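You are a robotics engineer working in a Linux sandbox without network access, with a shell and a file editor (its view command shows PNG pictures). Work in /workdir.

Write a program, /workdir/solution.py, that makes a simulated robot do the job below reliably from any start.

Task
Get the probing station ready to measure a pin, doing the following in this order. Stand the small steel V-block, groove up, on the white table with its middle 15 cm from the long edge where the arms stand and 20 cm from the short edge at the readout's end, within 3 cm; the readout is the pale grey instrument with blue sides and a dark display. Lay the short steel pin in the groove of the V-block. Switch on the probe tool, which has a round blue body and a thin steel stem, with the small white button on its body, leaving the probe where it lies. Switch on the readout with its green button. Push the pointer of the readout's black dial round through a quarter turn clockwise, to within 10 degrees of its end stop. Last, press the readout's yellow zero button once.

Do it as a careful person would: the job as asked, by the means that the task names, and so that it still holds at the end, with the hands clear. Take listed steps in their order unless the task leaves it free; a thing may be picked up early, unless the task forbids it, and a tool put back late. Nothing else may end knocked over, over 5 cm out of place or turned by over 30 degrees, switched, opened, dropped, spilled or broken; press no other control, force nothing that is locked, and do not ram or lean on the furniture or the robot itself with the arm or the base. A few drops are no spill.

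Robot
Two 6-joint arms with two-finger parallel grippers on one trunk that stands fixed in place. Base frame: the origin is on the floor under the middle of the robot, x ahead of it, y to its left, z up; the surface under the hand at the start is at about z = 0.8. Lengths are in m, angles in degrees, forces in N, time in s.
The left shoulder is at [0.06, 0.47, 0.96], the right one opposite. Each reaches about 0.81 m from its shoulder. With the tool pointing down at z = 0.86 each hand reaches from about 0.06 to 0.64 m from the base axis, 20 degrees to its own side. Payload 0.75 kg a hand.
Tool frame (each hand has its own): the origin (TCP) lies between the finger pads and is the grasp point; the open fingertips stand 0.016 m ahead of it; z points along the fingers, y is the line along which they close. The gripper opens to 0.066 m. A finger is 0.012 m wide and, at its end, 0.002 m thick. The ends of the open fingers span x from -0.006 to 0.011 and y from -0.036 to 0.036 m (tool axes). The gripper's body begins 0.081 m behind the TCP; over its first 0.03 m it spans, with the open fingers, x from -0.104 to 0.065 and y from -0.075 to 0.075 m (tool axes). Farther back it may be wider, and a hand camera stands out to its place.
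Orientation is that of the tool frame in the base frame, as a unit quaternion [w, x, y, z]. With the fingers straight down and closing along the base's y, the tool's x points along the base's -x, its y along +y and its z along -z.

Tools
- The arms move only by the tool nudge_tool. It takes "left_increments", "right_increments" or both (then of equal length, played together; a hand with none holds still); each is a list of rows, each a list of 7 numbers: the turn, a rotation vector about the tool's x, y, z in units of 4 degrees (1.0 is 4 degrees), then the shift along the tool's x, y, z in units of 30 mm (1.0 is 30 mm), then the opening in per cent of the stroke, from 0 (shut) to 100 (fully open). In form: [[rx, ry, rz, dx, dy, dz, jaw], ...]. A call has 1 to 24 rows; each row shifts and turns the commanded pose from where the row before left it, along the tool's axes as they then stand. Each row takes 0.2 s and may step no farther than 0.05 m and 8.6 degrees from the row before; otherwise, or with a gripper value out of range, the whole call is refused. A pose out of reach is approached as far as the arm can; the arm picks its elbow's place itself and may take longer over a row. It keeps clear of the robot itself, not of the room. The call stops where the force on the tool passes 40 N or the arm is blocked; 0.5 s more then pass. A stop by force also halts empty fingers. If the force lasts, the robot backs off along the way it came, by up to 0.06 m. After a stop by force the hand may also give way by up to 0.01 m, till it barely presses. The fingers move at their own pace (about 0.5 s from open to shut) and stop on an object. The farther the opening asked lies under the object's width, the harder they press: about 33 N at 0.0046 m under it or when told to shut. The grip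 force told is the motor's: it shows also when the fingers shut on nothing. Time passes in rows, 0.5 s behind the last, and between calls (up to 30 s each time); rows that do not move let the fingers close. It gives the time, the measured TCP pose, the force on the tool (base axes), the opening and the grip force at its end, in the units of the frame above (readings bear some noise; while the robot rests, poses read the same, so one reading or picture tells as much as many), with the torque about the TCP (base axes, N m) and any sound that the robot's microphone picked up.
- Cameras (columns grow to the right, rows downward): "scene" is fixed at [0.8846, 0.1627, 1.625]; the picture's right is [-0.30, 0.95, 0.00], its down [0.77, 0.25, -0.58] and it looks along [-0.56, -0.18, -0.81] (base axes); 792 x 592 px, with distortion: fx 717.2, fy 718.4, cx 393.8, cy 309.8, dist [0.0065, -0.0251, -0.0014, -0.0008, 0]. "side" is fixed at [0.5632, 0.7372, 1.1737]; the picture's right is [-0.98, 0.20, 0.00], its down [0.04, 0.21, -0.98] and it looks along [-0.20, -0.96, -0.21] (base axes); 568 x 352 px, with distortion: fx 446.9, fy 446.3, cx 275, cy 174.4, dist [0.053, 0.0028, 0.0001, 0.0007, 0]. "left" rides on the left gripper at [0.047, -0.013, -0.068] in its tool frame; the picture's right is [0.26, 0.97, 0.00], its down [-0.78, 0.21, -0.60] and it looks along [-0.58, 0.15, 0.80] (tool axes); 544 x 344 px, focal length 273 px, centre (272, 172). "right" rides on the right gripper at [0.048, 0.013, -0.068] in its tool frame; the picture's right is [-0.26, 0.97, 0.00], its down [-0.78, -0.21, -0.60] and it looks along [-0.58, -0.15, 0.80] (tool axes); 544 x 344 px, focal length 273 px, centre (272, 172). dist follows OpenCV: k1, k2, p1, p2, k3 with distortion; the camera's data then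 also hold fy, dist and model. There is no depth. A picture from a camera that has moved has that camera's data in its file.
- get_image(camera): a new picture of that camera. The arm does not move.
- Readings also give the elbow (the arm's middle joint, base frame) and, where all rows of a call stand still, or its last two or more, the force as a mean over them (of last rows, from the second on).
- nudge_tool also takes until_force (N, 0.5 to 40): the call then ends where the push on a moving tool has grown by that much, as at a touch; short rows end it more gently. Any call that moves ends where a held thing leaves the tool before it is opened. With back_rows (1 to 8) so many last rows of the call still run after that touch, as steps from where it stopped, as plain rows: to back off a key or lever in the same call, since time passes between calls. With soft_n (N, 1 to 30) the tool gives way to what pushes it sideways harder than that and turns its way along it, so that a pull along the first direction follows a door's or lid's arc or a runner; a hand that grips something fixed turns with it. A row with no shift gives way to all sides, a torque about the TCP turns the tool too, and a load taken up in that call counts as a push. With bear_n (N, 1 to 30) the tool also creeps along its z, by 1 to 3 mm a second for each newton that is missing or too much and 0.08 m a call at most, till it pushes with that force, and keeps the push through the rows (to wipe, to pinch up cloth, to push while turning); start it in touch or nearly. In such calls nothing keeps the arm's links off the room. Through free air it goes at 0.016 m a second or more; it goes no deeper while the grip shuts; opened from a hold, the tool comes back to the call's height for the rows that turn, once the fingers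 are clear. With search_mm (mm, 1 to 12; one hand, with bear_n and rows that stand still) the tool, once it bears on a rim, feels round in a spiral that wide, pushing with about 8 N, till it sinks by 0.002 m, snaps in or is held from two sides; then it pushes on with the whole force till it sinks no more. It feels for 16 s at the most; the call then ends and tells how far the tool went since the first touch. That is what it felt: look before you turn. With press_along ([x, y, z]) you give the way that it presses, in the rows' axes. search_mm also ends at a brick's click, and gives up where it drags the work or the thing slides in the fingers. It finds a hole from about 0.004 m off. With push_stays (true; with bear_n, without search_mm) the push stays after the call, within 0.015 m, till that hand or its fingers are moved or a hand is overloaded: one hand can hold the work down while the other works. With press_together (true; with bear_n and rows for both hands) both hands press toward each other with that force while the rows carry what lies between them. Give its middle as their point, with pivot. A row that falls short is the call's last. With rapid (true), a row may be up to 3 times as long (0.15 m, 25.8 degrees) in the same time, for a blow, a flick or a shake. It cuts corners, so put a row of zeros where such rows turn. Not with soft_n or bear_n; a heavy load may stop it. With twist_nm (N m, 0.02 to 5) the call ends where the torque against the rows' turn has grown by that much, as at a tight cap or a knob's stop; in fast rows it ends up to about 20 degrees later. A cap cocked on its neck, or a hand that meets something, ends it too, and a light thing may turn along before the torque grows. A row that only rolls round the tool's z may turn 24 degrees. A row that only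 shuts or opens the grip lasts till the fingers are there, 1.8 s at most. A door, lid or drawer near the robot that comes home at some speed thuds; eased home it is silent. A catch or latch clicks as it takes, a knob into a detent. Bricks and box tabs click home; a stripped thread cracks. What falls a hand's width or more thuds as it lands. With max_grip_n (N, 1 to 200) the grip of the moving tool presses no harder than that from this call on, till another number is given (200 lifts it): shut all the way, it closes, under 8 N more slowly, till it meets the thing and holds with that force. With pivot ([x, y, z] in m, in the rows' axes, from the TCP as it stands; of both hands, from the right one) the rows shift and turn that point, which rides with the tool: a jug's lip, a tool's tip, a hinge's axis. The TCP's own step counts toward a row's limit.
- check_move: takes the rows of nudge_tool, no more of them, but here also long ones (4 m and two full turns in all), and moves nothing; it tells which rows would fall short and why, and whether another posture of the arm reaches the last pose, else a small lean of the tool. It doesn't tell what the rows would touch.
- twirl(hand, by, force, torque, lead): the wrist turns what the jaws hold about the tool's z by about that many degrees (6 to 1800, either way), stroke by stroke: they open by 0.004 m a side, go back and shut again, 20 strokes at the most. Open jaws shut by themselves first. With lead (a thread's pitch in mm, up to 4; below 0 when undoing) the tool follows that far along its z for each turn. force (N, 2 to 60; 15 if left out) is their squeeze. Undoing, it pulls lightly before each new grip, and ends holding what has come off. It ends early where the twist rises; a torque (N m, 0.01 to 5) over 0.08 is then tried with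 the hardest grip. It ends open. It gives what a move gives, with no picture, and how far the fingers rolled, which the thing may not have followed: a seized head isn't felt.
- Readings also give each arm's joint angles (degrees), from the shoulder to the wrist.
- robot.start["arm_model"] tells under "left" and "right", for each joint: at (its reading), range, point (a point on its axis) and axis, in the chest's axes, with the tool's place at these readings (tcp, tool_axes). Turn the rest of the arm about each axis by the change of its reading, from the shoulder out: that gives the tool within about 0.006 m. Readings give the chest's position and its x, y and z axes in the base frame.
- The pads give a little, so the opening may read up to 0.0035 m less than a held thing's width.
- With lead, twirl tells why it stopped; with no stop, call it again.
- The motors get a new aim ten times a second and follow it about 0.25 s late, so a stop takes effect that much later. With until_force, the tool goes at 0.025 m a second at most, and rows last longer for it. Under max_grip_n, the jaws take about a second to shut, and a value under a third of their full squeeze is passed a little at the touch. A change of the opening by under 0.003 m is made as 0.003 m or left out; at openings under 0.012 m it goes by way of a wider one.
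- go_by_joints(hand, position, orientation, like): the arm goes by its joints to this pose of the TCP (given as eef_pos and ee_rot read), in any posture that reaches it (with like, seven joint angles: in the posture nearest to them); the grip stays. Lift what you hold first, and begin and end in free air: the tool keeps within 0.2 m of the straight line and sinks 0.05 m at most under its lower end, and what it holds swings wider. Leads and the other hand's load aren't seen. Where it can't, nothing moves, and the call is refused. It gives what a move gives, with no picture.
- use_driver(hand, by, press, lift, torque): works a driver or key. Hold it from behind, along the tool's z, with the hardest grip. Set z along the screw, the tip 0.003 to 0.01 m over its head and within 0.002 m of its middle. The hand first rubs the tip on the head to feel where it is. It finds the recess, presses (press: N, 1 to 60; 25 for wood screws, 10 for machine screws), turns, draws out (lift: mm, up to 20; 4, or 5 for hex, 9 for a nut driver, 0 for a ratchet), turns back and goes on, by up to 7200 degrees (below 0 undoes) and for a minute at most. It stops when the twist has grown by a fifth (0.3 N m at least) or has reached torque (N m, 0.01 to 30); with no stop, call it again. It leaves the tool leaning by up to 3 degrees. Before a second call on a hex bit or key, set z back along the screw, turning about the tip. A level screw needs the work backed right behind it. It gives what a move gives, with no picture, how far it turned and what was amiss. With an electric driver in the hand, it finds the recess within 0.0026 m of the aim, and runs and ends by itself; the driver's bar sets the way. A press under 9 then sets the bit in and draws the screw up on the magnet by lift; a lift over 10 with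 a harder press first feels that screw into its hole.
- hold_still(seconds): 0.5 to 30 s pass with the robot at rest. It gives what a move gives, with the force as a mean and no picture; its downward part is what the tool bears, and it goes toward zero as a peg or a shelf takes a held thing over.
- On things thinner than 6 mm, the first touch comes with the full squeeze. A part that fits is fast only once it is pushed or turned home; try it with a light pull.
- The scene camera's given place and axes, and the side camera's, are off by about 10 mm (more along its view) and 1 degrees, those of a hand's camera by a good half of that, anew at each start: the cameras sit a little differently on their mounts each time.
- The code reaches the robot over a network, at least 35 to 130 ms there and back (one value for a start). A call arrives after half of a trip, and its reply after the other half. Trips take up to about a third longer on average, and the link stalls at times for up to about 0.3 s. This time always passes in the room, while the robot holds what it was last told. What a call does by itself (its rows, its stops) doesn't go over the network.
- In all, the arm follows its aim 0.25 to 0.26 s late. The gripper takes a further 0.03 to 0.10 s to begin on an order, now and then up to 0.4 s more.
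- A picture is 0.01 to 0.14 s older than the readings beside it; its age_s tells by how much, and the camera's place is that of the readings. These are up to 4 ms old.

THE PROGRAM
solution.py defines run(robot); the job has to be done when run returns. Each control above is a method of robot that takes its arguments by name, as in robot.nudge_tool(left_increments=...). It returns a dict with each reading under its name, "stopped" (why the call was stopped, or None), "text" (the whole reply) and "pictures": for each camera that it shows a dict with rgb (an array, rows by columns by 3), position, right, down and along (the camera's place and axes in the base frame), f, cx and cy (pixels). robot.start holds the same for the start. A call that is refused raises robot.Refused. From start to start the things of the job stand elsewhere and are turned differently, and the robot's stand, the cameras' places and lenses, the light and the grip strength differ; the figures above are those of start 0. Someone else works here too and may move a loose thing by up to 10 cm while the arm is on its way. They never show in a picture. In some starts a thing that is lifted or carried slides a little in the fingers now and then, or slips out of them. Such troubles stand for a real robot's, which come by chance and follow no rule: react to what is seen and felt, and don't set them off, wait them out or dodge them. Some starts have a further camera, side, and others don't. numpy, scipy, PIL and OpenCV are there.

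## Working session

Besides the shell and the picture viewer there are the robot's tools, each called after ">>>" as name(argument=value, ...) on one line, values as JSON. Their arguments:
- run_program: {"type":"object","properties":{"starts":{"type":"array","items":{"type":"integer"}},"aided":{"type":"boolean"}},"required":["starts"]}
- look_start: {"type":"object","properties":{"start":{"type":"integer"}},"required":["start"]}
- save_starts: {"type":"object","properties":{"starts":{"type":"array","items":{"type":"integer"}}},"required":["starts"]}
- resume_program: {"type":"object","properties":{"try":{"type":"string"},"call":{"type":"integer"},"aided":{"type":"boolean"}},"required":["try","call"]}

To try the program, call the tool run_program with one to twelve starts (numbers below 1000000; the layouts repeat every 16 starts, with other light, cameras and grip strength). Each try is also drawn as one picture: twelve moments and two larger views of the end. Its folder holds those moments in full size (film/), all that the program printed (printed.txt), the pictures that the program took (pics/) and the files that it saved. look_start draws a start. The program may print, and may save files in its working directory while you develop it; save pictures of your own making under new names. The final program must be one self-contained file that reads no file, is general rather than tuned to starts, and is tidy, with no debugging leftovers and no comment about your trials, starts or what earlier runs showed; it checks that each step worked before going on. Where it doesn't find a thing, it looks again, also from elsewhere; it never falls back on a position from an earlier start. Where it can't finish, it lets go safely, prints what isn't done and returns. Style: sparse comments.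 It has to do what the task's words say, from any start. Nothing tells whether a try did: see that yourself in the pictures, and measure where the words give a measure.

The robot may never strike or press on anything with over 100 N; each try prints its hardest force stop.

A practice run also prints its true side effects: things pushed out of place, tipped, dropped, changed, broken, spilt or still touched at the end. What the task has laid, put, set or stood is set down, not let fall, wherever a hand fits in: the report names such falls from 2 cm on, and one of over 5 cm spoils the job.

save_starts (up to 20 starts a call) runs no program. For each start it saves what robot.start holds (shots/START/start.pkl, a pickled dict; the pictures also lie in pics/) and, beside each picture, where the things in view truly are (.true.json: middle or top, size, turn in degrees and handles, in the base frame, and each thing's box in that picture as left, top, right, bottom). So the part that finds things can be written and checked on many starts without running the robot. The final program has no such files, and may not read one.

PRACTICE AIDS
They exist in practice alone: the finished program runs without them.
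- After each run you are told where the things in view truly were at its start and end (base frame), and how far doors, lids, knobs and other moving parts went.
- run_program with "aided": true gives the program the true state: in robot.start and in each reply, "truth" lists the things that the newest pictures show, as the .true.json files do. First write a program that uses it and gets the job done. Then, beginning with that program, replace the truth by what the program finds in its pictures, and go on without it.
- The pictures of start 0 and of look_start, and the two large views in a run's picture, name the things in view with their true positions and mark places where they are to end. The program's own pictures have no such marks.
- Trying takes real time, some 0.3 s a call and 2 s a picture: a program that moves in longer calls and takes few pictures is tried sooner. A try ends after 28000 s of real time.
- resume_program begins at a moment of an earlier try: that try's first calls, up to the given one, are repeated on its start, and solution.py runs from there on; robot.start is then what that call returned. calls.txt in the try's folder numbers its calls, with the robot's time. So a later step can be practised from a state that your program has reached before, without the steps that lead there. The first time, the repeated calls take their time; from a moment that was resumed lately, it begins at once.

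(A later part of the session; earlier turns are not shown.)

View /workdir/pics/sc0.png

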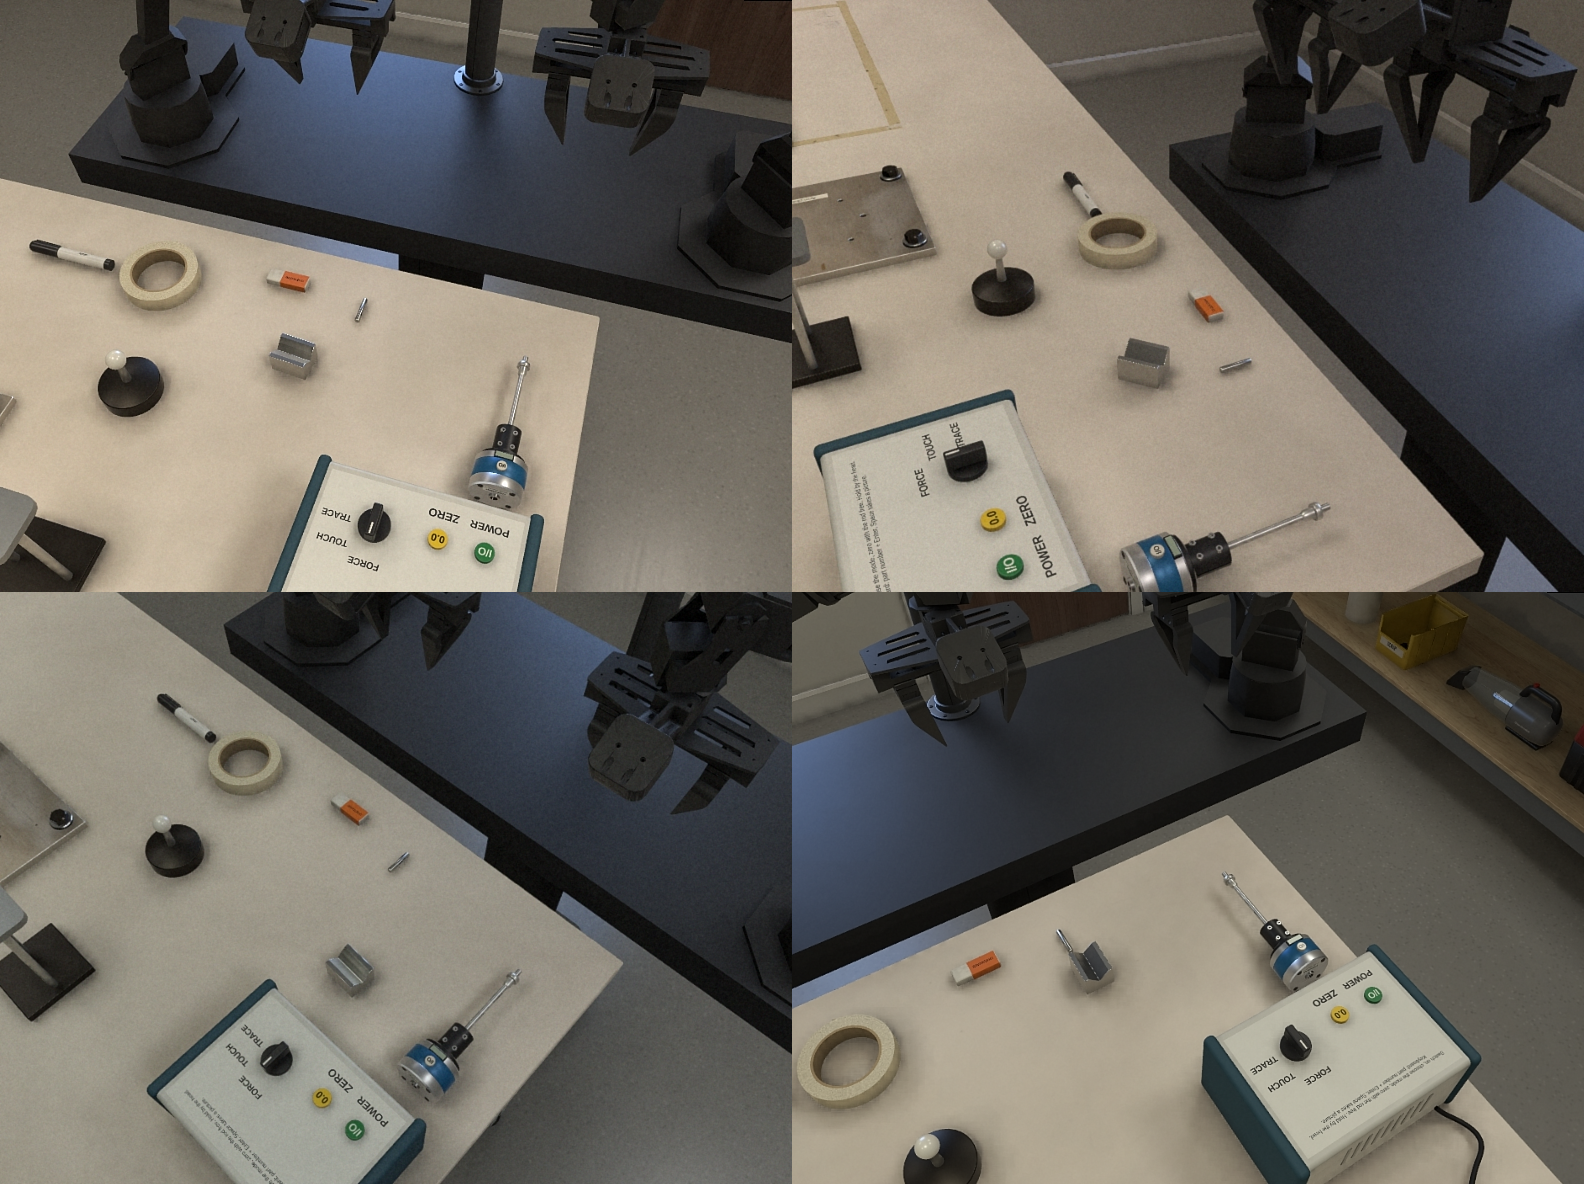

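View /workdir/pics/sc1.png

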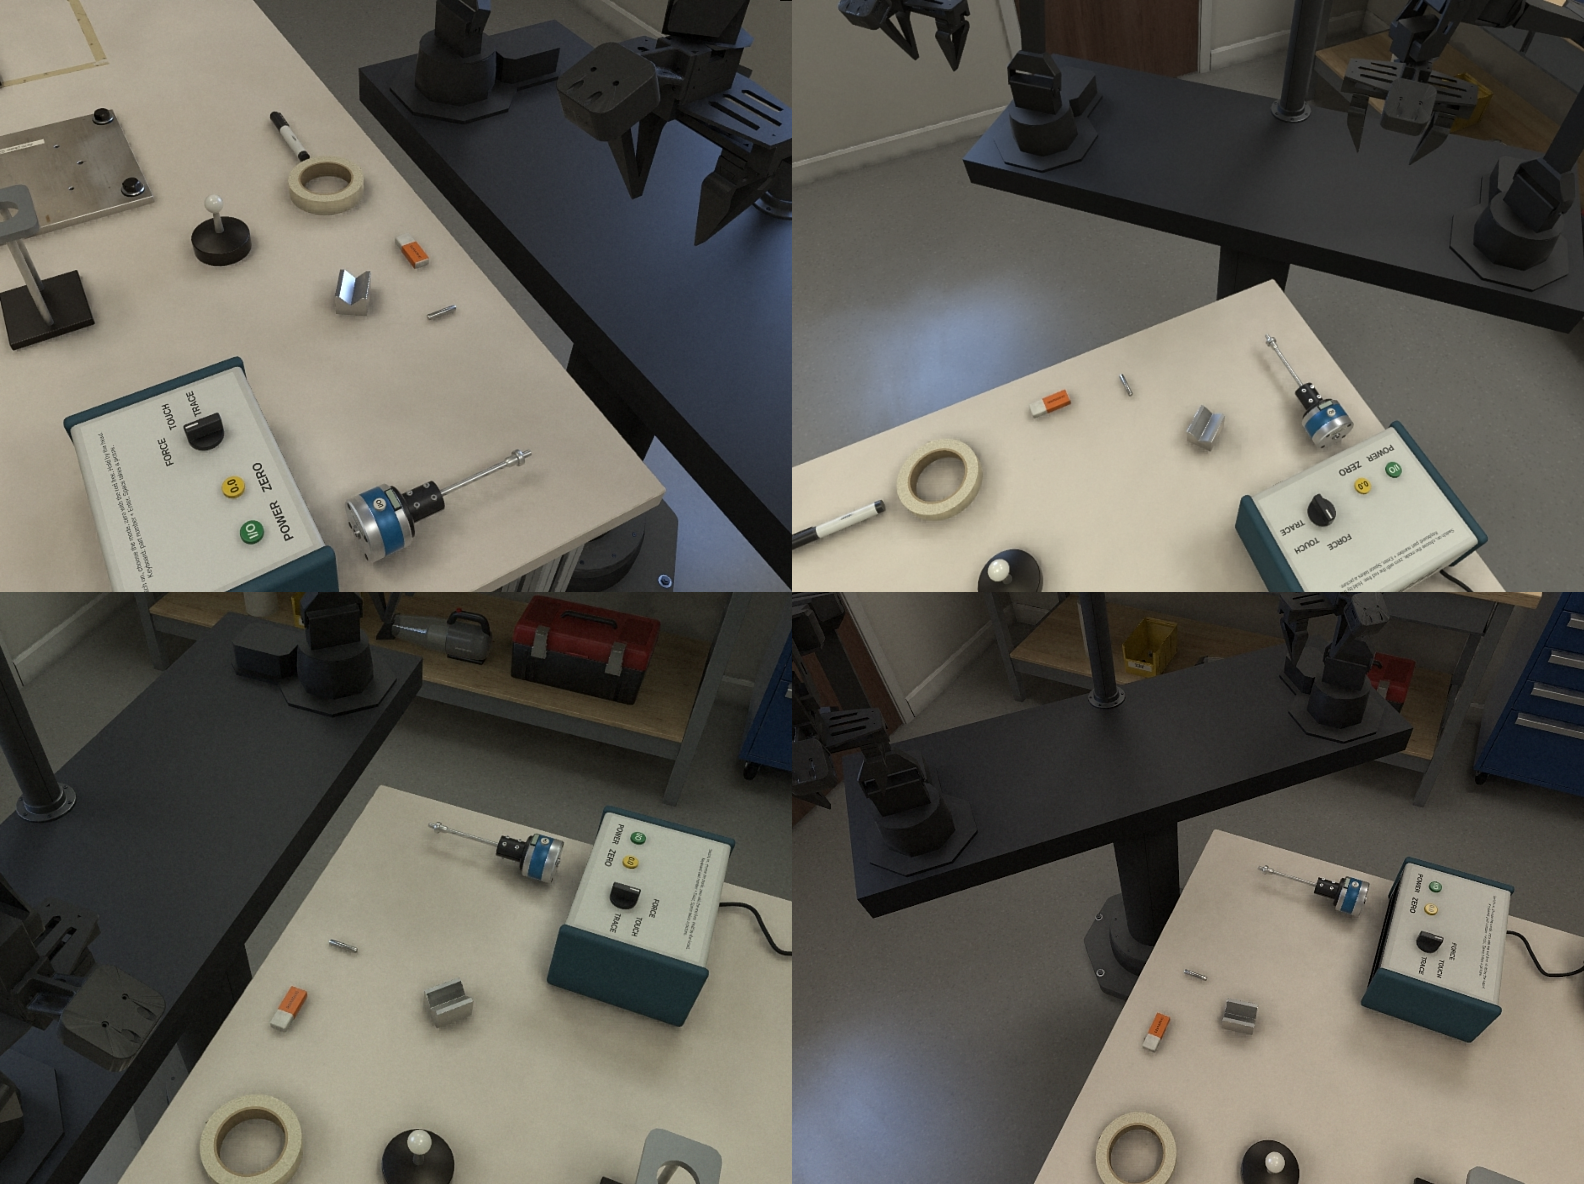

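View /workdir/pics/sc2.png

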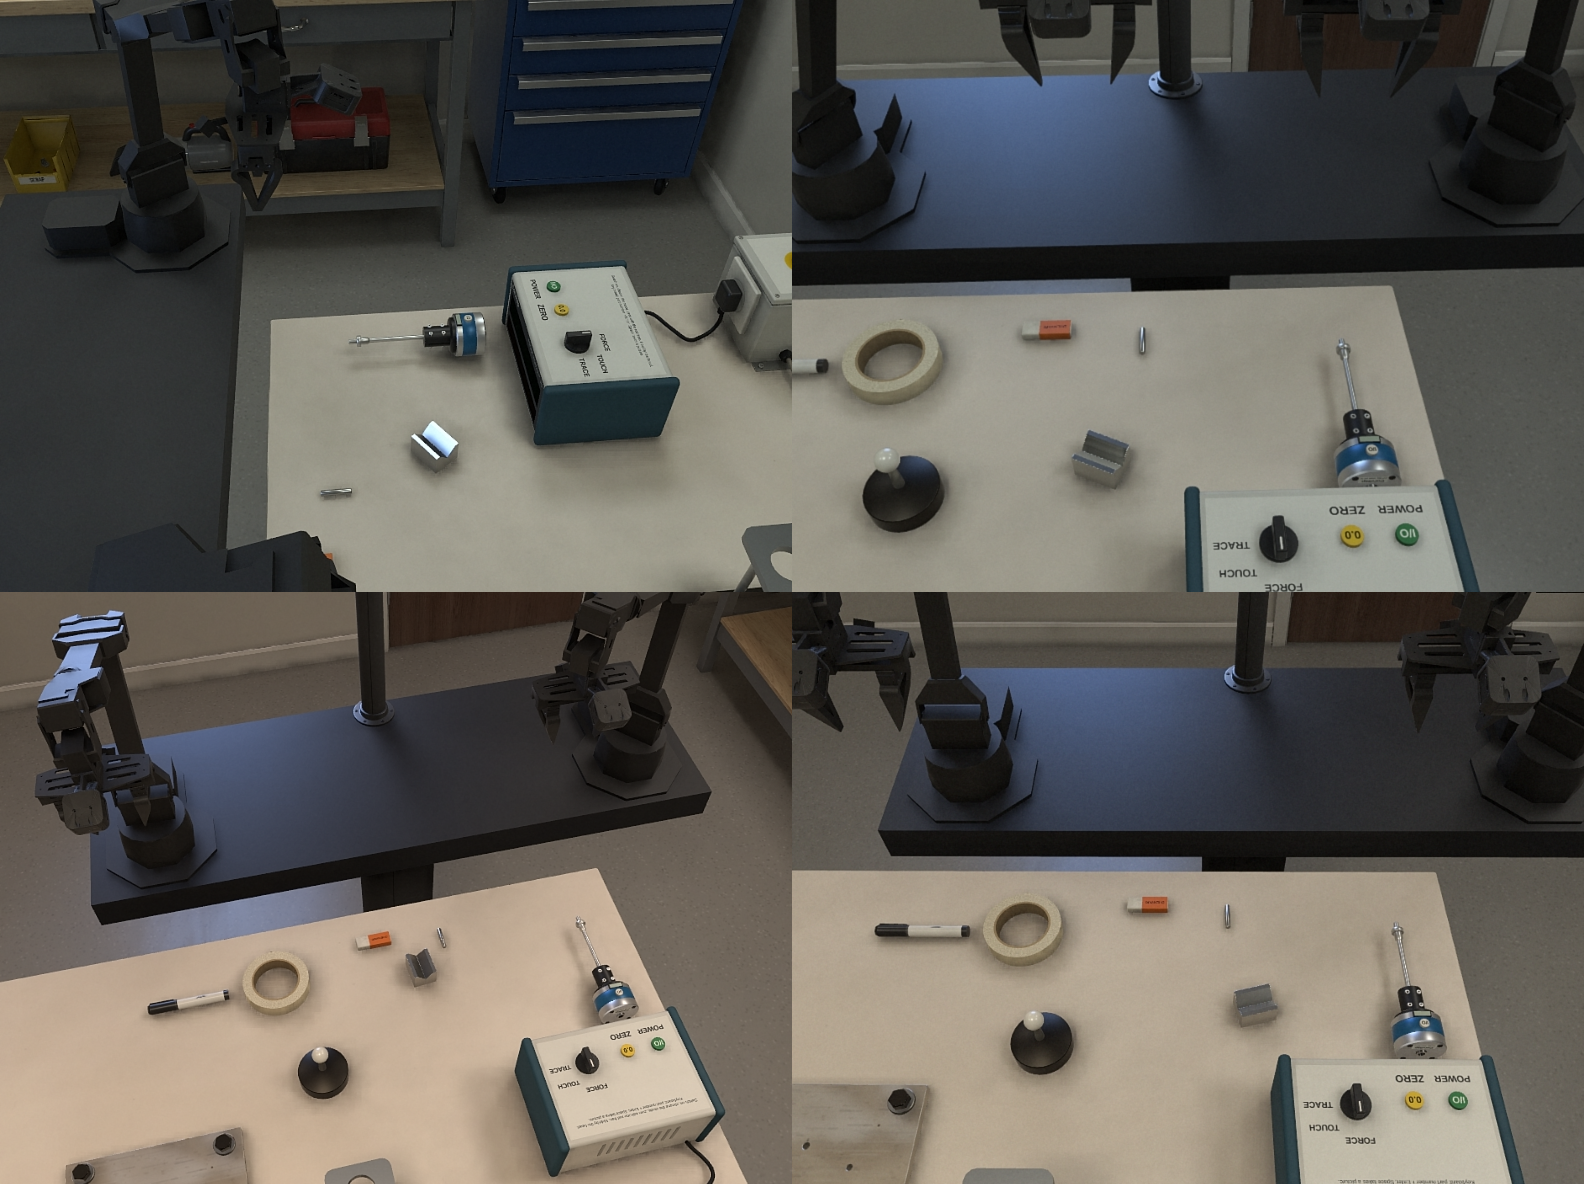

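View /workdir/pics/sc3.png

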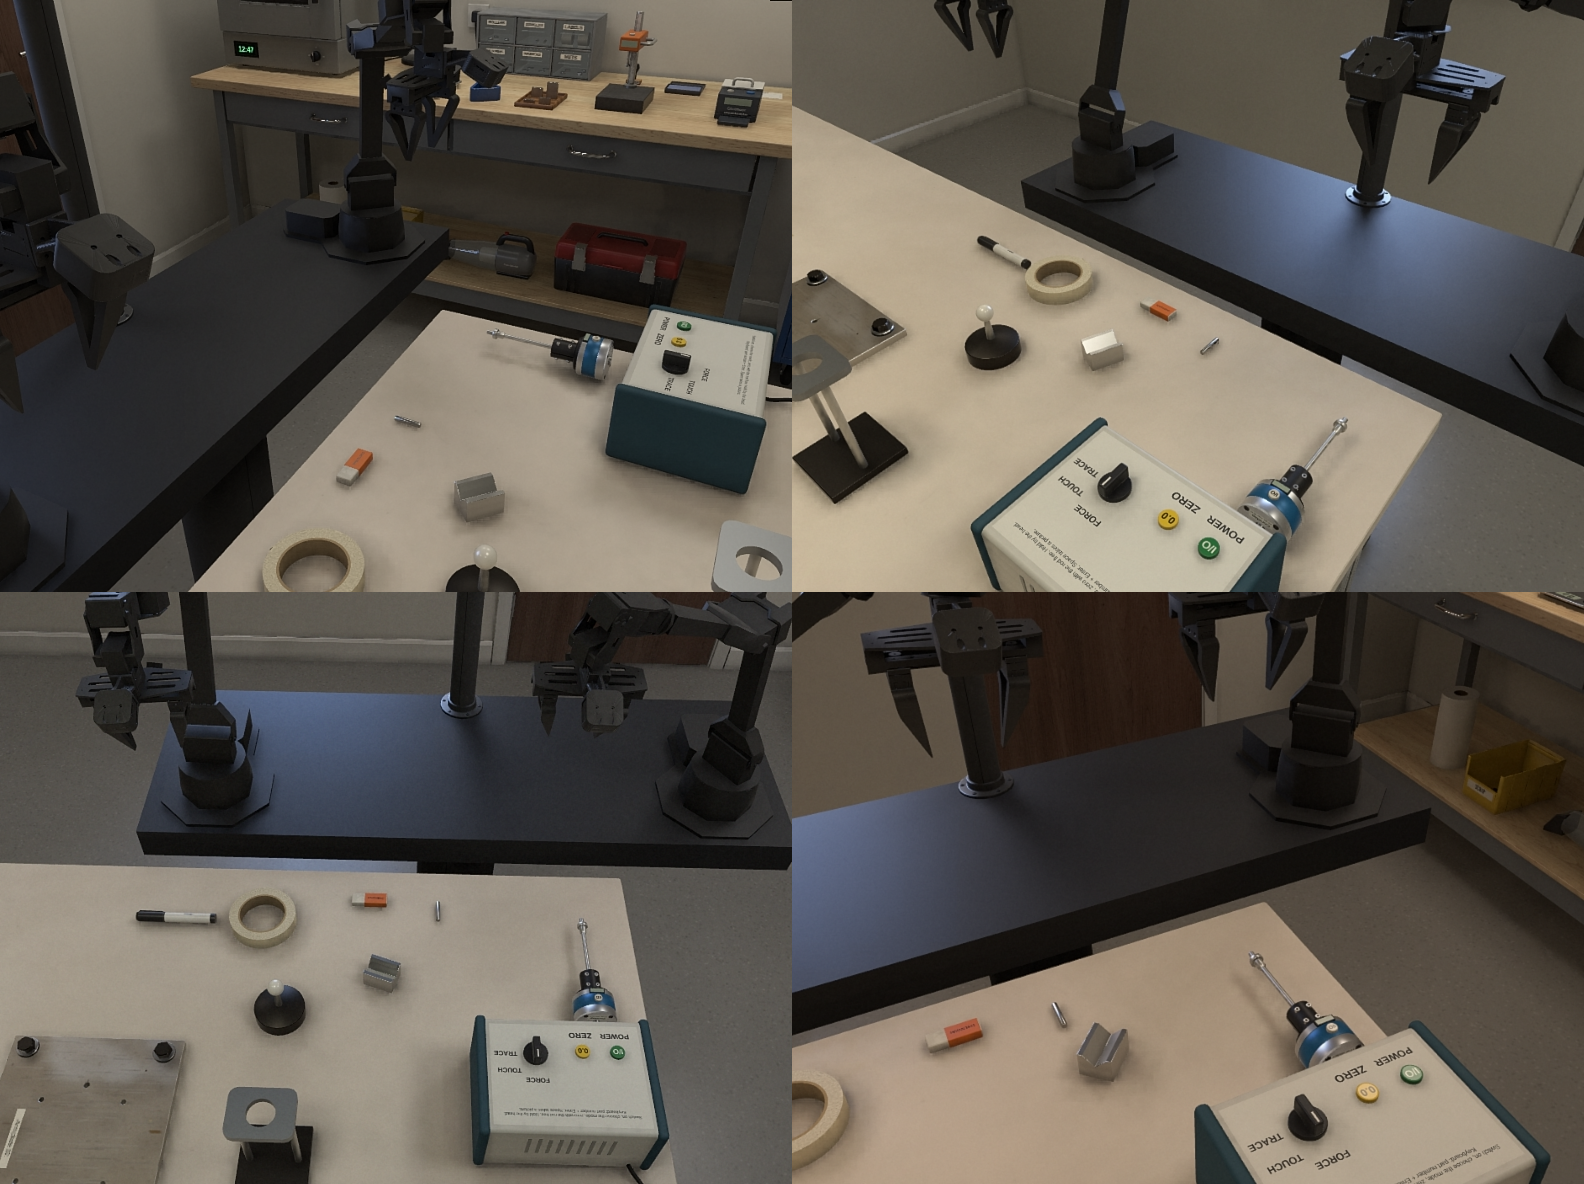

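```bash
cd /workdir; mkdir -p dev; cat > dev/base.py <<'E'
import numpy as np, cv2, time, pickle
from scipy.spatial.transform import Rotation as Rot
np.set_printoptions(precision=4, suppress=True, linewidth=200)
def qmat(q): return Rot.from_quat([q[1],q[2],q[3],q[0]]).as_matrix()
def matq(R):
    x,y,z,w=Rot.from_matrix(R).as_quat(); return [float(w),float(x),float(y),float(z)]
def pose(r,h): return np.array(r[h+'_eef_pos']), qmat(r[h+'_ee_rot'])
DOWN=np.diag([-1.,1,-1])
def ori(yaw=0,tilt=0,az=None):
    az=yaw if az is None else az
    Z=lambda a:Rot.from_euler('z',a,degrees=True).as_matrix()
    return Z(az)@Rot.from_euler('y',-tilt,degrees=True).as_matrix()@Z(yaw-az)@DOWN
def rows_to(p0,R0,p1,R1,jaw,step=0.03,astep=6):
    rv=Rot.from_matrix(R0.T@R1).as_rotvec()
    n=int(max(1,np.ceil(np.linalg.norm(p1-p0)/step),np.ceil(np.degrees(np.linalg.norm(rv))/astep)))
    rows=[];R=R0
    for i in range(n):
        rows.append([*(np.degrees(rv)/n/4),*(R.T@(p1-p0)/n/0.03),jaw]); R=R@Rot.from_rotvec(rv/n).as_matrix()
    return [[float(v) for v in r] for r in rows]
E
cat dev/base.py > solution.py; cat >> solution.py <<'E'
def run(robot):
    r=robot.start
    print([a for a in dir(robot) if not a.startswith('_')])
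    def show(tag,r,t0):
        p,R=pose(r,'left')
        print(tag,'t',r['time'],'wall %.1f'%(time.time()-t0),p,np.degrees(Rot.from_matrix(R@DOWN.T).as_rotvec()),r['left_contact_force'],r['left_opening'],r['left_finger_force'],r['stopped'],list(r.get('pictures',{})))
    show('start',r,time.time())
    t0=time.time(); r=robot.nudge_tool(left_increments=[[0,0,0,0,0,0,100]]); show('zero',r,t0); print(r['text']); print(list(r))
    for i in range(3):
        t0=time.time(); r=robot.nudge_tool(left_increments=[[0,0,0,0,0,0,100]]); show('zero',r,t0)
    t0=time.time(); r=robot.nudge_tool(left_increments=[[0,0,0,-1,0,1,100]]*4); show('mv',r,t0)
    for i in range(3):
        t0=time.time(); r=robot.nudge_tool(left_increments=[[0,0,0,0,0,0,100]]); show('zero',r,t0)
    for i in range(6):
        t0=time.time(); r=robot.nudge_tool(left_increments=[[0,0,0,0,0,0.0667,100]]); show('2mm down',r,t0)
    for i in range(6):
        t0=time.time(); r=robot.nudge_tool(left_increments=[[0,0,0,0,0,-0.0667,100]]); show('2mm up',r,t0)
    for i in range(6):
        t0=time.time(); r=robot.nudge_tool(left_increments=[[0,0,0,0,0.0667,0,100]]); show('2mm y',r,t0)
    t0=time.time(); r=robot.hold_still(seconds=1); show('hold',r,t0); print(r['text'])
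    t0=time.time(); r=robot.get_image(camera='left'); print(time.time()-t0, list(r), r['text'])
    t0=time.time(); r=robot.check_move(left_increments=[[0,0,0,-10,0,1,100]]); print(time.time()-t0, list(r), r['text'])
    t0=time.time(); r=robot.go_by_joints(hand='left',position=[0.38,0.08,0.93],orientation=matq(ori(0))); show('gbj',r,t0); print(r['text'])
    t0=time.time(); r=robot.nudge_tool(left_increments=[[0,0,0,0,0,0,0]]); show('shut',r,t0)
    r=robot.get_image(camera='left')
    for i in range(2):
        t0=time.time(); r=robot.nudge_tool(left_increments=[[0,0,0,0,0,1,0]]*(3-i) if i==0 else [[0,0,0,0,0,0.2,0]]*8,**({'until_force':4} if i else {})); show('down',r,t0); print(r['text'])
    for i in range(4):
        t0=time.time(); r=robot.nudge_tool(left_increments=[[0,0,0,0,0,0.1,0]]); show('3mm down',r,t0)
    r=robot.get_image(camera='left')
    r=robot.get_image(camera='scene')
    t0=time.time(); r=robot.nudge_tool(left_increments=[[0,0,0,0,0,-1,0]]*4); show('up',r,t0)
E
```

```text
(no output)
```

>>> run_program(starts=[0], aided=true)

```text
start 0: the program ran to its end; ended at 33 s after 41 calls; force stops 0; side effects: none; picture: runs/002_start0/film.png
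truly, at the start (base frame, m): vee block middle [0.428, -0.11, 0.816], turned 175.0 degrees; table readout end top [0.38, -0.08, 0.8], turned -90.0 degrees; steel dowel pin middle [0.32, -0.05, 0.804], turned -90.0 degrees; probe power button middle [0.526, 0.19, 0.865], slid to -0.0 (shut 0.0, open 0.002); readout power button middle [0.647, 0.191, 0.918], slid to -0.0 (shut 0.0, open 0.002); readout mode dial middle [0.652, 0.078, 0.924], turned to 0.0 degrees (shut 0.0, open 90.0); readout zero button middle [0.647, 0.143, 0.918], slid to -0.0 (shut 0.0, open 0.002); probe roller middle [0.365, 0.19, 0.832], turned to -0.0 degrees (shut 0.0, open 360.0); eraser middle [0.3, -0.17, 0.806], turned -90.0 degrees; probe tool middle [0.452, 0.19, 0.832], turned -90.0 degrees; masking tape middle [0.35, -0.35, 0.812], turned -90.0 degrees
truly, at the end (base frame, m): vee block middle [0.428, -0.11, 0.816], turned 175.0 degrees; table readout end top [0.38, -0.08, 0.8], turned -90.0 degrees; steel dowel pin middle [0.32, -0.05, 0.804], turned -90.0 degrees; probe power button middle [0.526, 0.19, 0.865], slid to -0.0 (shut 0.0, open 0.002); readout power button middle [0.647, 0.191, 0.918], slid to -0.0 (shut 0.0, open 0.002); readout mode dial middle [0.652, 0.078, 0.924], turned to 0.0 degrees (shut 0.0, open 90.0); readout zero button middle [0.647, 0.143, 0.918], slid to -0.0 (shut 0.0, open 0.002); probe roller middle [0.365, 0.19, 0.832], turned to -0.0 degrees (shut 0.0, open 360.0); probe tool middle [0.452, 0.19, 0.832], turned -90.0 degrees; eraser middle [0.3, -0.17, 0.806], turned -90.0 degrees; probe readout middle [0.68, 0.12, 0.857], turned -90.0 degrees; reference ball middle [0.53, -0.3, 0.844], turned -90.0 degrees; masking tape middle [0.35, -0.35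, 0.812], turned -90.0 degrees
truly, parts that move: probe power button slides from 0 (shut) to 2 (open) mm: -0 at the start, -0 to -0 on the way, -0 at the end; readout power button slides from 0 (shut) to 2 (open) mm: -0 at the start, -0 to -0 on the way, -0 at the end; readout mode dial turns from 0 (shut) to 90 (open) degrees: 0 at the start, 0 to 0 on the way, 0 at the end; readout zero button slides from 0 (shut) to 2 (open) mm: -0 at the start, -0 to -0 on the way, -0 at the end; probe roller turns from 0 (shut) to 360 (open) degrees: -0 at the start, -0 to -0 on the way, -0 at the end
None []
time: 26.3
left_eef_pos: [0.3799, 0.0814, 0.8394]
left_ee_rot: [-0.002, 0.0, 1.0, 0.002]
left_contact_force: [4.3, -3.0, 5.1]
left_moment: [0.2, 0.2, 0.0]
left_opening: 0.0
left_finger_force: 24.4
left_joint angles: [50.5, 37.7, 0.0, 76.3, 0.1, 66.4, 50.4]
left_elbow: [0.2071, 0.2921, 1.1609]
right_eef_pos: [0.2782, -0.0845, 1.1551]
right_ee_rot: [-0.003, 0.0, 1.0, -0.005]
right_contact_force: [1.1, 1.6, 0.3]
right_moment: [-0.03, 0.02, -0.02]
right_opening: 0.066
right_finger_force: 0.0
right_joint angles: [60.5, 26.5, 0.0, 32.8, 0.0, 121.4, 60.5]
right_elbow: [0.152, -0.3069, 1.2019]
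left joints allow a turn about the tool's z of: [220.0, -120.0]
chest position: [0.0001, -0.0002, 0.9601]
chest axes: [[1.0, 0.0, 0.0], [0.0, 1.0, 0.0], [0.0, 0.0, 1.0]]
down t 28.3 wall 1.2 [0.3799 0.081  0.8151] [ 0.2292  0.2292 -0.1146] [4.6, -7.1, 2.4] 0.0 24.1 stopped in row 6 (left hand): the force on the tool changed by as much as was asked; the commanded pose now lies on the row's line, as far along as the tool got []
time: 28.3
left_eef_pos: [0.3799, 0.081, 0.8151]
left_ee_rot: [-0.002, 0.001, 1.0, 0.002]
left_contact_force: [4.6, -7.1, 2.4]
left_moment: [-0.01, -0.05, -0.05]
left_opening: 0.0
left_finger_force: 24.1
left_joint angles: [50.6, 39.8, 0.0, 77.4, 0.1, 63.1, 50.4]
left_elbow: [0.211, 0.286, 1.1522]
right_eef_pos: [0.2782, -0.0845, 1.155]
right_ee_rot: [-0.003, 0.0, 1.0, -0.005]
right_contact_force: [4.5, 8.9, 8.0]
right_moment: [-0.32, 0.17, -0.02]
right_opening: 0.066
right_finger_force: 0.0
right_joint angles: [60.5, 26.5, 0.0, 32.8, 0.0, 121.4, 60.5]
right_elbow: [0.152, -0.3069, 1.2019]
left joints allow a turn about the tool's z of: [220.0, -120.0]
chest position: [0.0, -0.0002, 0.9601]
chest axes: [[1.0, 0.0, 0.0001], [0.0, 1.0, 0.0], [-0.0001, 0.0, 1.0]]
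stopped in row 6 (left hand): the force on the tool changed by as much as was asked; the commanded pose now lies on the row's line, as far along as the tool got
3mm down t 29.1 wall 1.1 [0.38   0.081  0.8151] [ 0.2292  0.2292 -0.1146] [9.3, -11.5, 7.0] 0.0 24.6 None []
3mm down t 29.8 wall 0.5 [0.38   0.081  0.8151] [ 0.1146  0.1146 -0.1146] [3.4, -3.2, 9.4] 0.0 23.8 None []
3mm down t 30.6 wall 0.5 [0.3801 0.081  0.815 ] [ 0.1146  0.1146 -0.1146] [4.4, -3.6, 14.2] 0.0 24.0 None []
3mm down t 31.4 wall 0.5 [0.3802 0.0809 0.815 ] [ 0.1146  0.1146 -0.3438] [0.1, 0.0, 17.7] 0.0 24.1 None []
up t 32.9 wall 0.9 [0.3776 0.0828 0.9047] [ 1.4895  1.375  -0.3437] [-1.1, 0.7, -8.9] 0.0 23.6 None []
```

```bash
cd /workdir; ls runs/*; ls runs/002_start0/pics; head -c 6500 runs/002_start0/printed.txt | grep -v '^right_\|^chest\|elbow'; grep -A3 gbj runs/002_start0/printed.txt; head -5 runs/002_start0/calls.txt
```

```text
calls.txt
film
film.png
pics
printed.txt
solution.py
000_left.json
000_left.png
000_right.json
000_right.png
000_scene.json
000_scene.png
000_side.json
000_side.png
032_left.json
032_left.png
036_left.json
036_left.png
044_left.json
044_left.png
045_scene.json
045_scene.png
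['Refused', 'start']
start t 0.0 wall 0.0 [0.2901 0.2037 1.1565] [ 0.4584  0.3438 -0.1146] [0.3, -0.7, -0.3] 0.066 0.0 None ['scene', 'right', 'left', 'side']
zero t 0.8 wall 0.6 [0.2901 0.2036 1.1564] [ 0.4584  0.3438 -0.1146] [3.1, -3.6, 5.3] 0.066 0.1 None []
time: 0.8
left_eef_pos: [0.2901, 0.2036, 1.1564]
left_ee_rot: [-0.003, 0.001, 1.0, 0.004]
left_contact_force: [3.1, -3.6, 5.3]
left_mean force: [2.63, -2.73, 3.76]
left_moment: [0.15, 0.17, -0.03]
left_opening: 0.066
left_finger_force: 0.1
left_joint angles: [49.2, 2.1, 0.0, 68.7, 0.0, 109.8, 49.0]
left joints allow a turn about the tool's z of: [220.0, -120.0]
zero t 1.6 wall 0.5 [0.2901 0.2036 1.1564] [ 0.4584  0.3438 -0.1146] [1.8, -3.0, 4.1] 0.066 0.1 None []
zero t 2.4 wall 0.5 [0.29   0.2036 1.1563] [ 0.4584  0.3438 -0.1146] [3.6, -2.6, 4.8] 0.066 0.1 None []
zero t 3.1 wall 0.5 [0.29   0.2036 1.1563] [ 0.4584  0.3438 -0.1146] [2.6, -2.1, 4.0] 0.066 0.2 None []
mv t 4.5 wall 1.0 [0.406  0.2058 1.0382] [0.     0.2292 0.    ] [-4.1, 3.5, 0.9] 0.066 0.0 None []
zero t 5.3 wall 0.5 [0.4068 0.206  1.0376] [0.     0.1146 0.    ] [-4.8, 3.0, 2.2] 0.066 0.1 None []
zero t 6.1 wall 1.0 [0.4068 0.206  1.0375] [0.     0.2292 0.    ] [-5.5, 3.7, 1.4] 0.066 0.0 None []
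zero t 6.8 wall 0.5 [0.4069 0.2061 1.0374] [0.     0.2292 0.    ] [-4.6, 3.1, 0.3] 0.066 0.1 None []
2mm down t 7.6 wall 0.5 [0.4073 0.2058 1.0373] [-0.1146  0.1146  0.    ] [-1.3, -0.3, 4.0] 0.066 0.2 None []
2mm down t 8.4 wall 0.5 [0.4083 0.2053 1.0361] [-0.2292 -0.1146  0.    ] [2.1, -2.6, 6.6] 0.066 0.1 None []
2mm down t 9.2 wall 0.5 [0.4086 0.2051 1.0345] [-0.2292 -0.2292  0.    ] [2.0, -2.6, 7.9] 0.066 0.1 None []
2mm down t 10.1 wall 0.6 [0.4091 0.2048 1.0327] [-0.1146  0.      0.    ] [-2.0, 1.2, 5.2] 0.066 0.0 None []
2mm down t 10.9 wall 0.5 [0.4095 0.2047 1.0313] [-0.2292 -0.1146  0.    ] [3.1, -3.0, 8.0] 0.066 0.1 None []
2mm down t 11.6 wall 1.1 [0.4096 0.2044 1.0297] [-0.2292 -0.2292  0.    ] [2.5, -2.3, 8.0] 0.066 0.0 None []
2mm up t 12.4 wall 0.5 [0.4094 0.2045 1.0295] [-0.2292 -0.1146  0.    ] [-5.1, 4.0, -0.6] 0.066 0.1 None []
2mm up t 13.2 wall 0.5 [0.4084 0.2052 1.0294] [0.1146 0.2292 0.    ] [-8.8, 7.9, -4.3] 0.066 0.1 None []
2mm up t 14.0 wall 0.5 [0.4078 0.2057 1.0308] [0.2292 0.3438 0.    ] [-14.1, 11.3, -8.9] 0.066 0.1 None []
2mm up t 14.8 wall 0.5 [0.408  0.2056 1.0333] [0.2292 0.3438 0.    ] [-14.6, 10.8, -8.4] 0.066 0.0 None []
2mm up t 15.5 wall 0.5 [0.408  0.2056 1.0349] [0.2292 0.3438 0.    ] [-15.3, 12.0, -9.3] 0.066 0.0 None []
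2mm up t 16.3 wall 0.5 [0.4083 0.2055 1.0374] [0.1146 0.3438 0.    ] [-14.5, 11.5, -8.0] 0.066 0.1 None []
2mm y t 17.1 wall 1.2 [0.4085 0.2056 1.0376] [0.1146 0.3438 0.    ] [-7.6, 5.1, -2.7] 0.066 0.0 None []
2mm y t 17.9 wall 0.5 [0.4095 0.2073 1.0372] [0.2292 0.4584 0.    ] [7.0, -6.4, 7.5] 0.066 0.0 None []
2mm y t 18.7 wall 0.5 [0.4093 0.209  1.0352] [ 0.4584  0.5729 -0.1146] [9.0, -7.5, 6.8] 0.066 0.0 None []
2mm y t 19.4 wall 0.5 [0.4094 0.2104 1.0334] [ 0.4584  0.8021 -0.1146] [9.3, -9.2, 5.6] 0.066 0.0 None []
2mm y t 20.2 wall 0.5 [0.4096 0.2123 1.0313] [ 0.6875  1.0313 -0.1146] [12.5, -9.9, 7.3] 0.066 0.0 None []
2mm y t 21.0 wall 0.5 [0.4094 0.2141 1.0283] [ 0.8021  1.2604 -0.1146] [14.2, -11.1, 6.5] 0.066 0.1 None []
hold t 22.6 wall 0.8 [0.4093 0.2144 1.0282] [ 0.8021  1.2604 -0.1146] [13.4, -10.2, 5.5] 0.066 0.0 None []
time: 22.6
left_eef_pos: [0.4093, 0.2144, 1.0282]
left_ee_rot: [-0.011, 0.001, 1.0, 0.007]
left_contact_force: [13.4, -10.2, 5.5]
left_mean force: [13.81, -11.2, 5.73]
left_moment: [0.16, 0.26, 0.02]
left_opening: 0.066
left_finger_force: 0.0
left_joint angles: [36.1, 15.7, 0.0, 75.3, 0.1, 90.6, 36.0]
0.9009881019592285 ['stopped', 'text', 'taken', 'truth', 'pictures'] taken
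0.1384563446044922 ['stopped', 'text', 'left hand would fall short', 'truth', 'pictures'] left hand would fall short: row 1 (row 1: the arm is stretched; short by 0.17 m and 0.0 degrees; no clear posture reaches the last pose from here)
gbj t 23.8 wall 0.7 [0.3778 0.085  0.9244] [ 0.8021  0.8021 -0.2292] [-13.6, 16.5, -2.6] 0.066 0.1 None []
time: 23.8
left_eef_pos: [0.3778, 0.085, 0.9244]
left_ee_rot: [-0.007, 0.002, 1.0, 0.007]
left_contact_force: [-13.6, 16.5, -2.6]
left_moment: [0.25, 0.18, 0.0]
left_opening: 0.066
left_finger_force: 0.1
left_joint angles: [50.4, 31.9, 0.0, 69.4, 0.1, 79.8, 50.2]
shut t 25.0 wall 0.7 [0.3781 0.0833 0.9237] [ 0.6875  0.6875 -0.1146] [-10.6, 12.8, -1.3] 0.0 24.2 None []
down t 26.3 wall 0.8 [0.3799 0.0814 0.8394] [0.2292 0.2292 0.    ] [4.3, -3.0, 5.1] 0.0 24.4 None []
time: 26.3
left_eef_pos: [0.3799, 0.0814, 0.8394]
left_ee_rot: [-0.002, 0.0, 1.0, 0
gbj t 23.8 wall 0.7 [0.3778 0.085  0.9244] [ 0.8021  0.8021 -0.2292] [-13.6, 16.5, -2.6] 0.066 0.1 None []
time: 23.8
left_eef_pos: [0.3778, 0.085, 0.9244]
left_ee_rot: [-0.007, 0.002, 1.0, 0.007]
1 0.8 s nudge_tool
2 1.6 s nudge_tool
3 2.4 s nudge_tool
4 3.1 s nudge_tool
5 4.5 s nudge_tool
```

```bash
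cd /workdir; python3 - <<'E'
import cv2,numpy as np
d='runs/002_start0/pics/'
ims=[cv2.imread(d+n) for n in ['032_left.png','036_left.png','044_left.png']]
s=cv2.imread(d+'045_scene.png')[100:444,200:744]
cv2.imwrite('pics/a.png',cv2.resize(np.vstack([np.hstack(ims[:2]),np.hstack([ims[2],s])]),None,fx=1.4,fy=1.4))
E
cat runs/002_start0/pics/044_left.json
```

```text
{"position": [0.3331, 0.0682, 0.8828], "right": [-0.2522, 0.9677, 0.0015], "down": [0.7775, 0.2017, 0.5956], "along": [0.576, 0.1514, -0.8033], "f": 273.2, "cx": 272.0, "cy": 172.0, "age_s": 0.101}
```

View /workdir/pics/a.png

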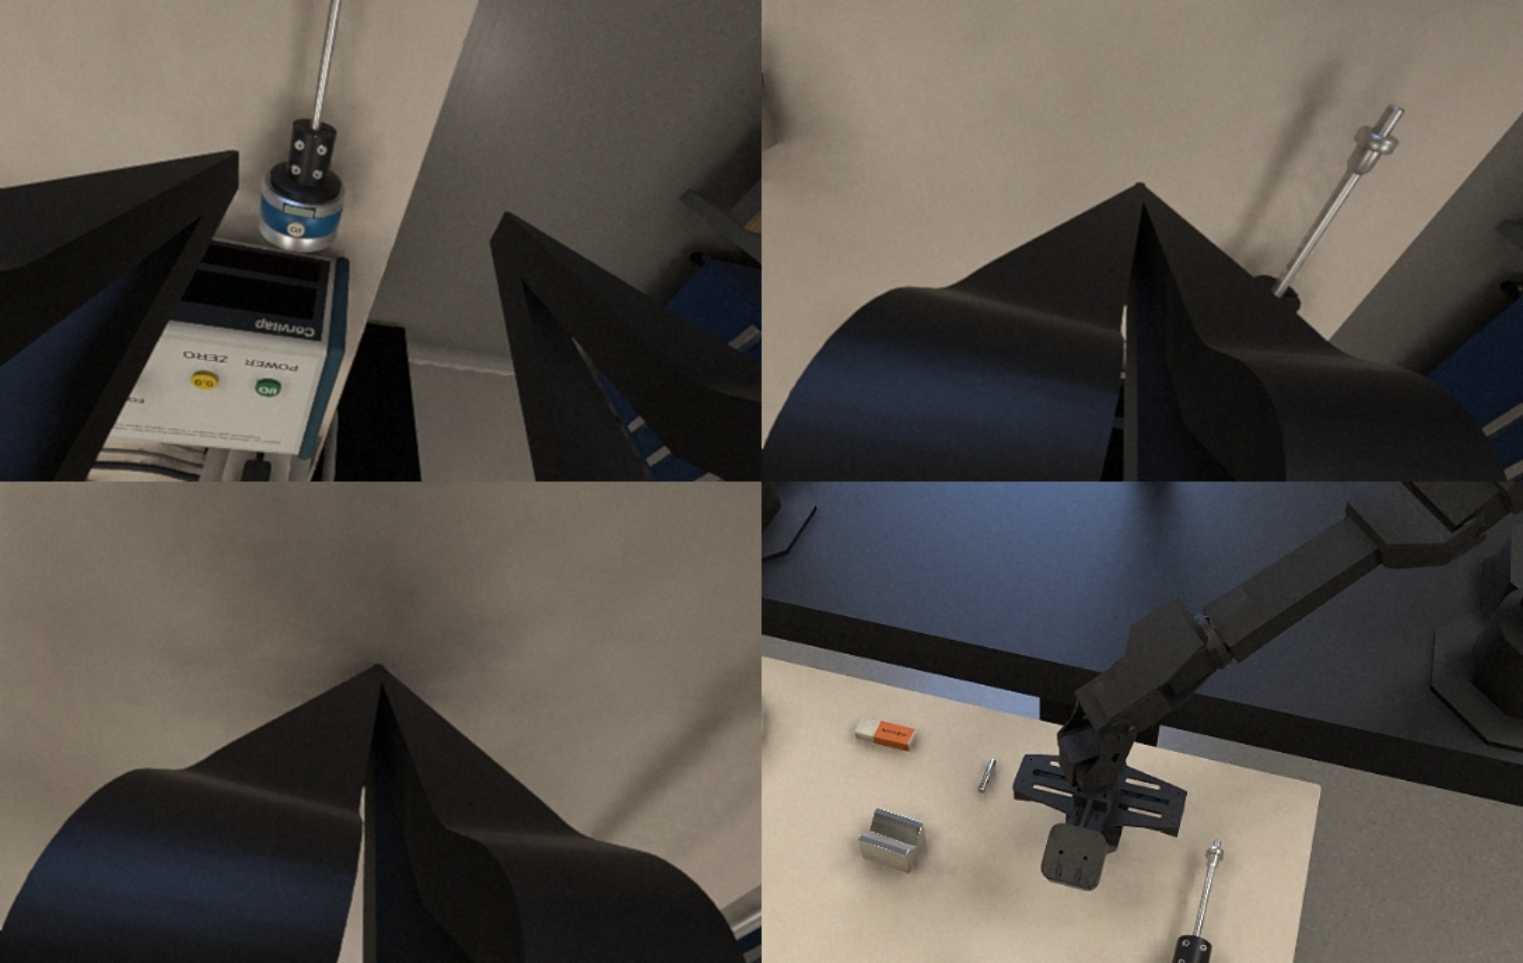

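```bash
cd /workdir; cat >> dev/base.py <<'E'
J=[0,1,3,4,5,6]
class Kin:
    def __init__(s,start,h):
        m=start['arm_model'][h]; c=np.array(start['chest position'])
        s.q0=np.radians(m['at'])[J]; s.pt=np.array(m['point'])[J]+c; s.ax=np.array(m['axis'])[J]
        s.ax/=np.linalg.norm(s.ax,axis=1)[:,None]
        s.p0=np.array(m['tcp'])+c; s.R0=Rot.from_matrix(np.array(m['tool_axes']).T).as_matrix()
        s.lim=np.radians(m['range'])[J]
    def fk(s,q,jac=False):
        R=np.eye(3);t=np.zeros(3);A=[];P=[]
        for a,p,d in zip(s.ax,s.pt,q-s.q0):
            A.append(R@a);P.append(R@p+t)
            r=cv2.Rodrigues(a*d)[0]; t=t+R@(p-r@p); R=R@r
        p=R@s.p0+t
        if not jac: return p,R@s.R0
        A=np.array(A);P=np.array(P)
        return p,R@s.R0,np.vstack([np.cross(A,p-P).T,A.T])
    def ik(s,p,R,q,n=60):
        q=q.copy()
        for i in range(n):
            pp,RR,Jm=s.fk(q,True)
            e=np.r_[p-pp,0.2*cv2.Rodrigues(R@RR.T)[0].ravel()]
            if np.linalg.norm(e)<1e-5: break
            Jm[3:]*=0.2
            d=np.linalg.solve(Jm.T@Jm+1e-5*np.eye(6),Jm.T@e)
            q=np.clip(q+d*min(1,0.3/np.abs(d).max()),s.lim[:,0],s.lim[:,1])
        return q,np.linalg.norm(e)
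E
cat dev/base.py > solution.py; cat >> solution.py <<'E'
def run(robot):
    log=[]
    for h,sg in (('left',1),('right',-1)):
        K=Kin(robot.start,h)
        qs=np.radians(robot.start[h+'_joint angles'])[J]
        posts=[((0.40,0.08*sg,1.0),ori(0)),((0.60,0.15*sg,1.04),ori(-30*sg,45))]
        if h=='right': posts=posts[:1]
        for P,R in posts:
            P=np.array(P)
            r=robot.go_by_joints(hand=h,position=list(P),orientation=matq(R))
            q,e=K.ik(P,R,np.radians(r[h+'_joint angles'])[J])
            cmd=(P,R); qb=q.copy()
            def go(qc,tag,extra=0):
                nonlocal cmd
                p1,R1=K.fk(qc)
                rows=rows_to(*cmd,p1,R1,100,step=0.015,astep=3)+[[0,0,0,0,0,0,100]]*extra
                r=robot.nudge_tool(**{h+'_increments':rows}); cmd=(p1,R1)
                pm,Rm=pose(r,h); qm=np.radians(r[h+'_joint angles'])[J]
                qi,_=K.ik(pm,Rm,qm)
                print(h,tag,'cmd',np.degrees(qc).round(2),'err',np.degrees(qi-qc).round(2),'chk',np.abs(np.degrees(qi-qm)).max().round(2),'dp',((pm-p1)*1000).round(1),r[h+'_contact_force'],r['stopped'])
                log.append((h,tag,qc,{k:v for k,v in r.items() if k!='pictures'}))
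            go(qb,'base')
            d=np.radians([3,2,3,4,4,4])
            for sgn in (1,-1,1):
                go(qb+sgn*d,'all%d'%sgn); go(qb+sgn*d,'wait',5)
            s2=np.array([1,-1,1,-1,1,-1])
            for sgn in (-1,1):
                go(qb+sgn*d*s2,'alt%d'%sgn); go(qb+sgn*d*s2,'wait',5)
            qc=qb+d*s2
            for i in range(8):
                qc=qc-np.radians(0.3)*s2; go(qc,'step')
        p,R=pose(robot.start,h)
        robot.go_by_joints(hand=h,position=[0.3,0.47*sg,1.15],orientation=matq(ori(0)))
    pickle.dump(log,open('fr.pkl','wb'))
E
```

```text
(no output)
```

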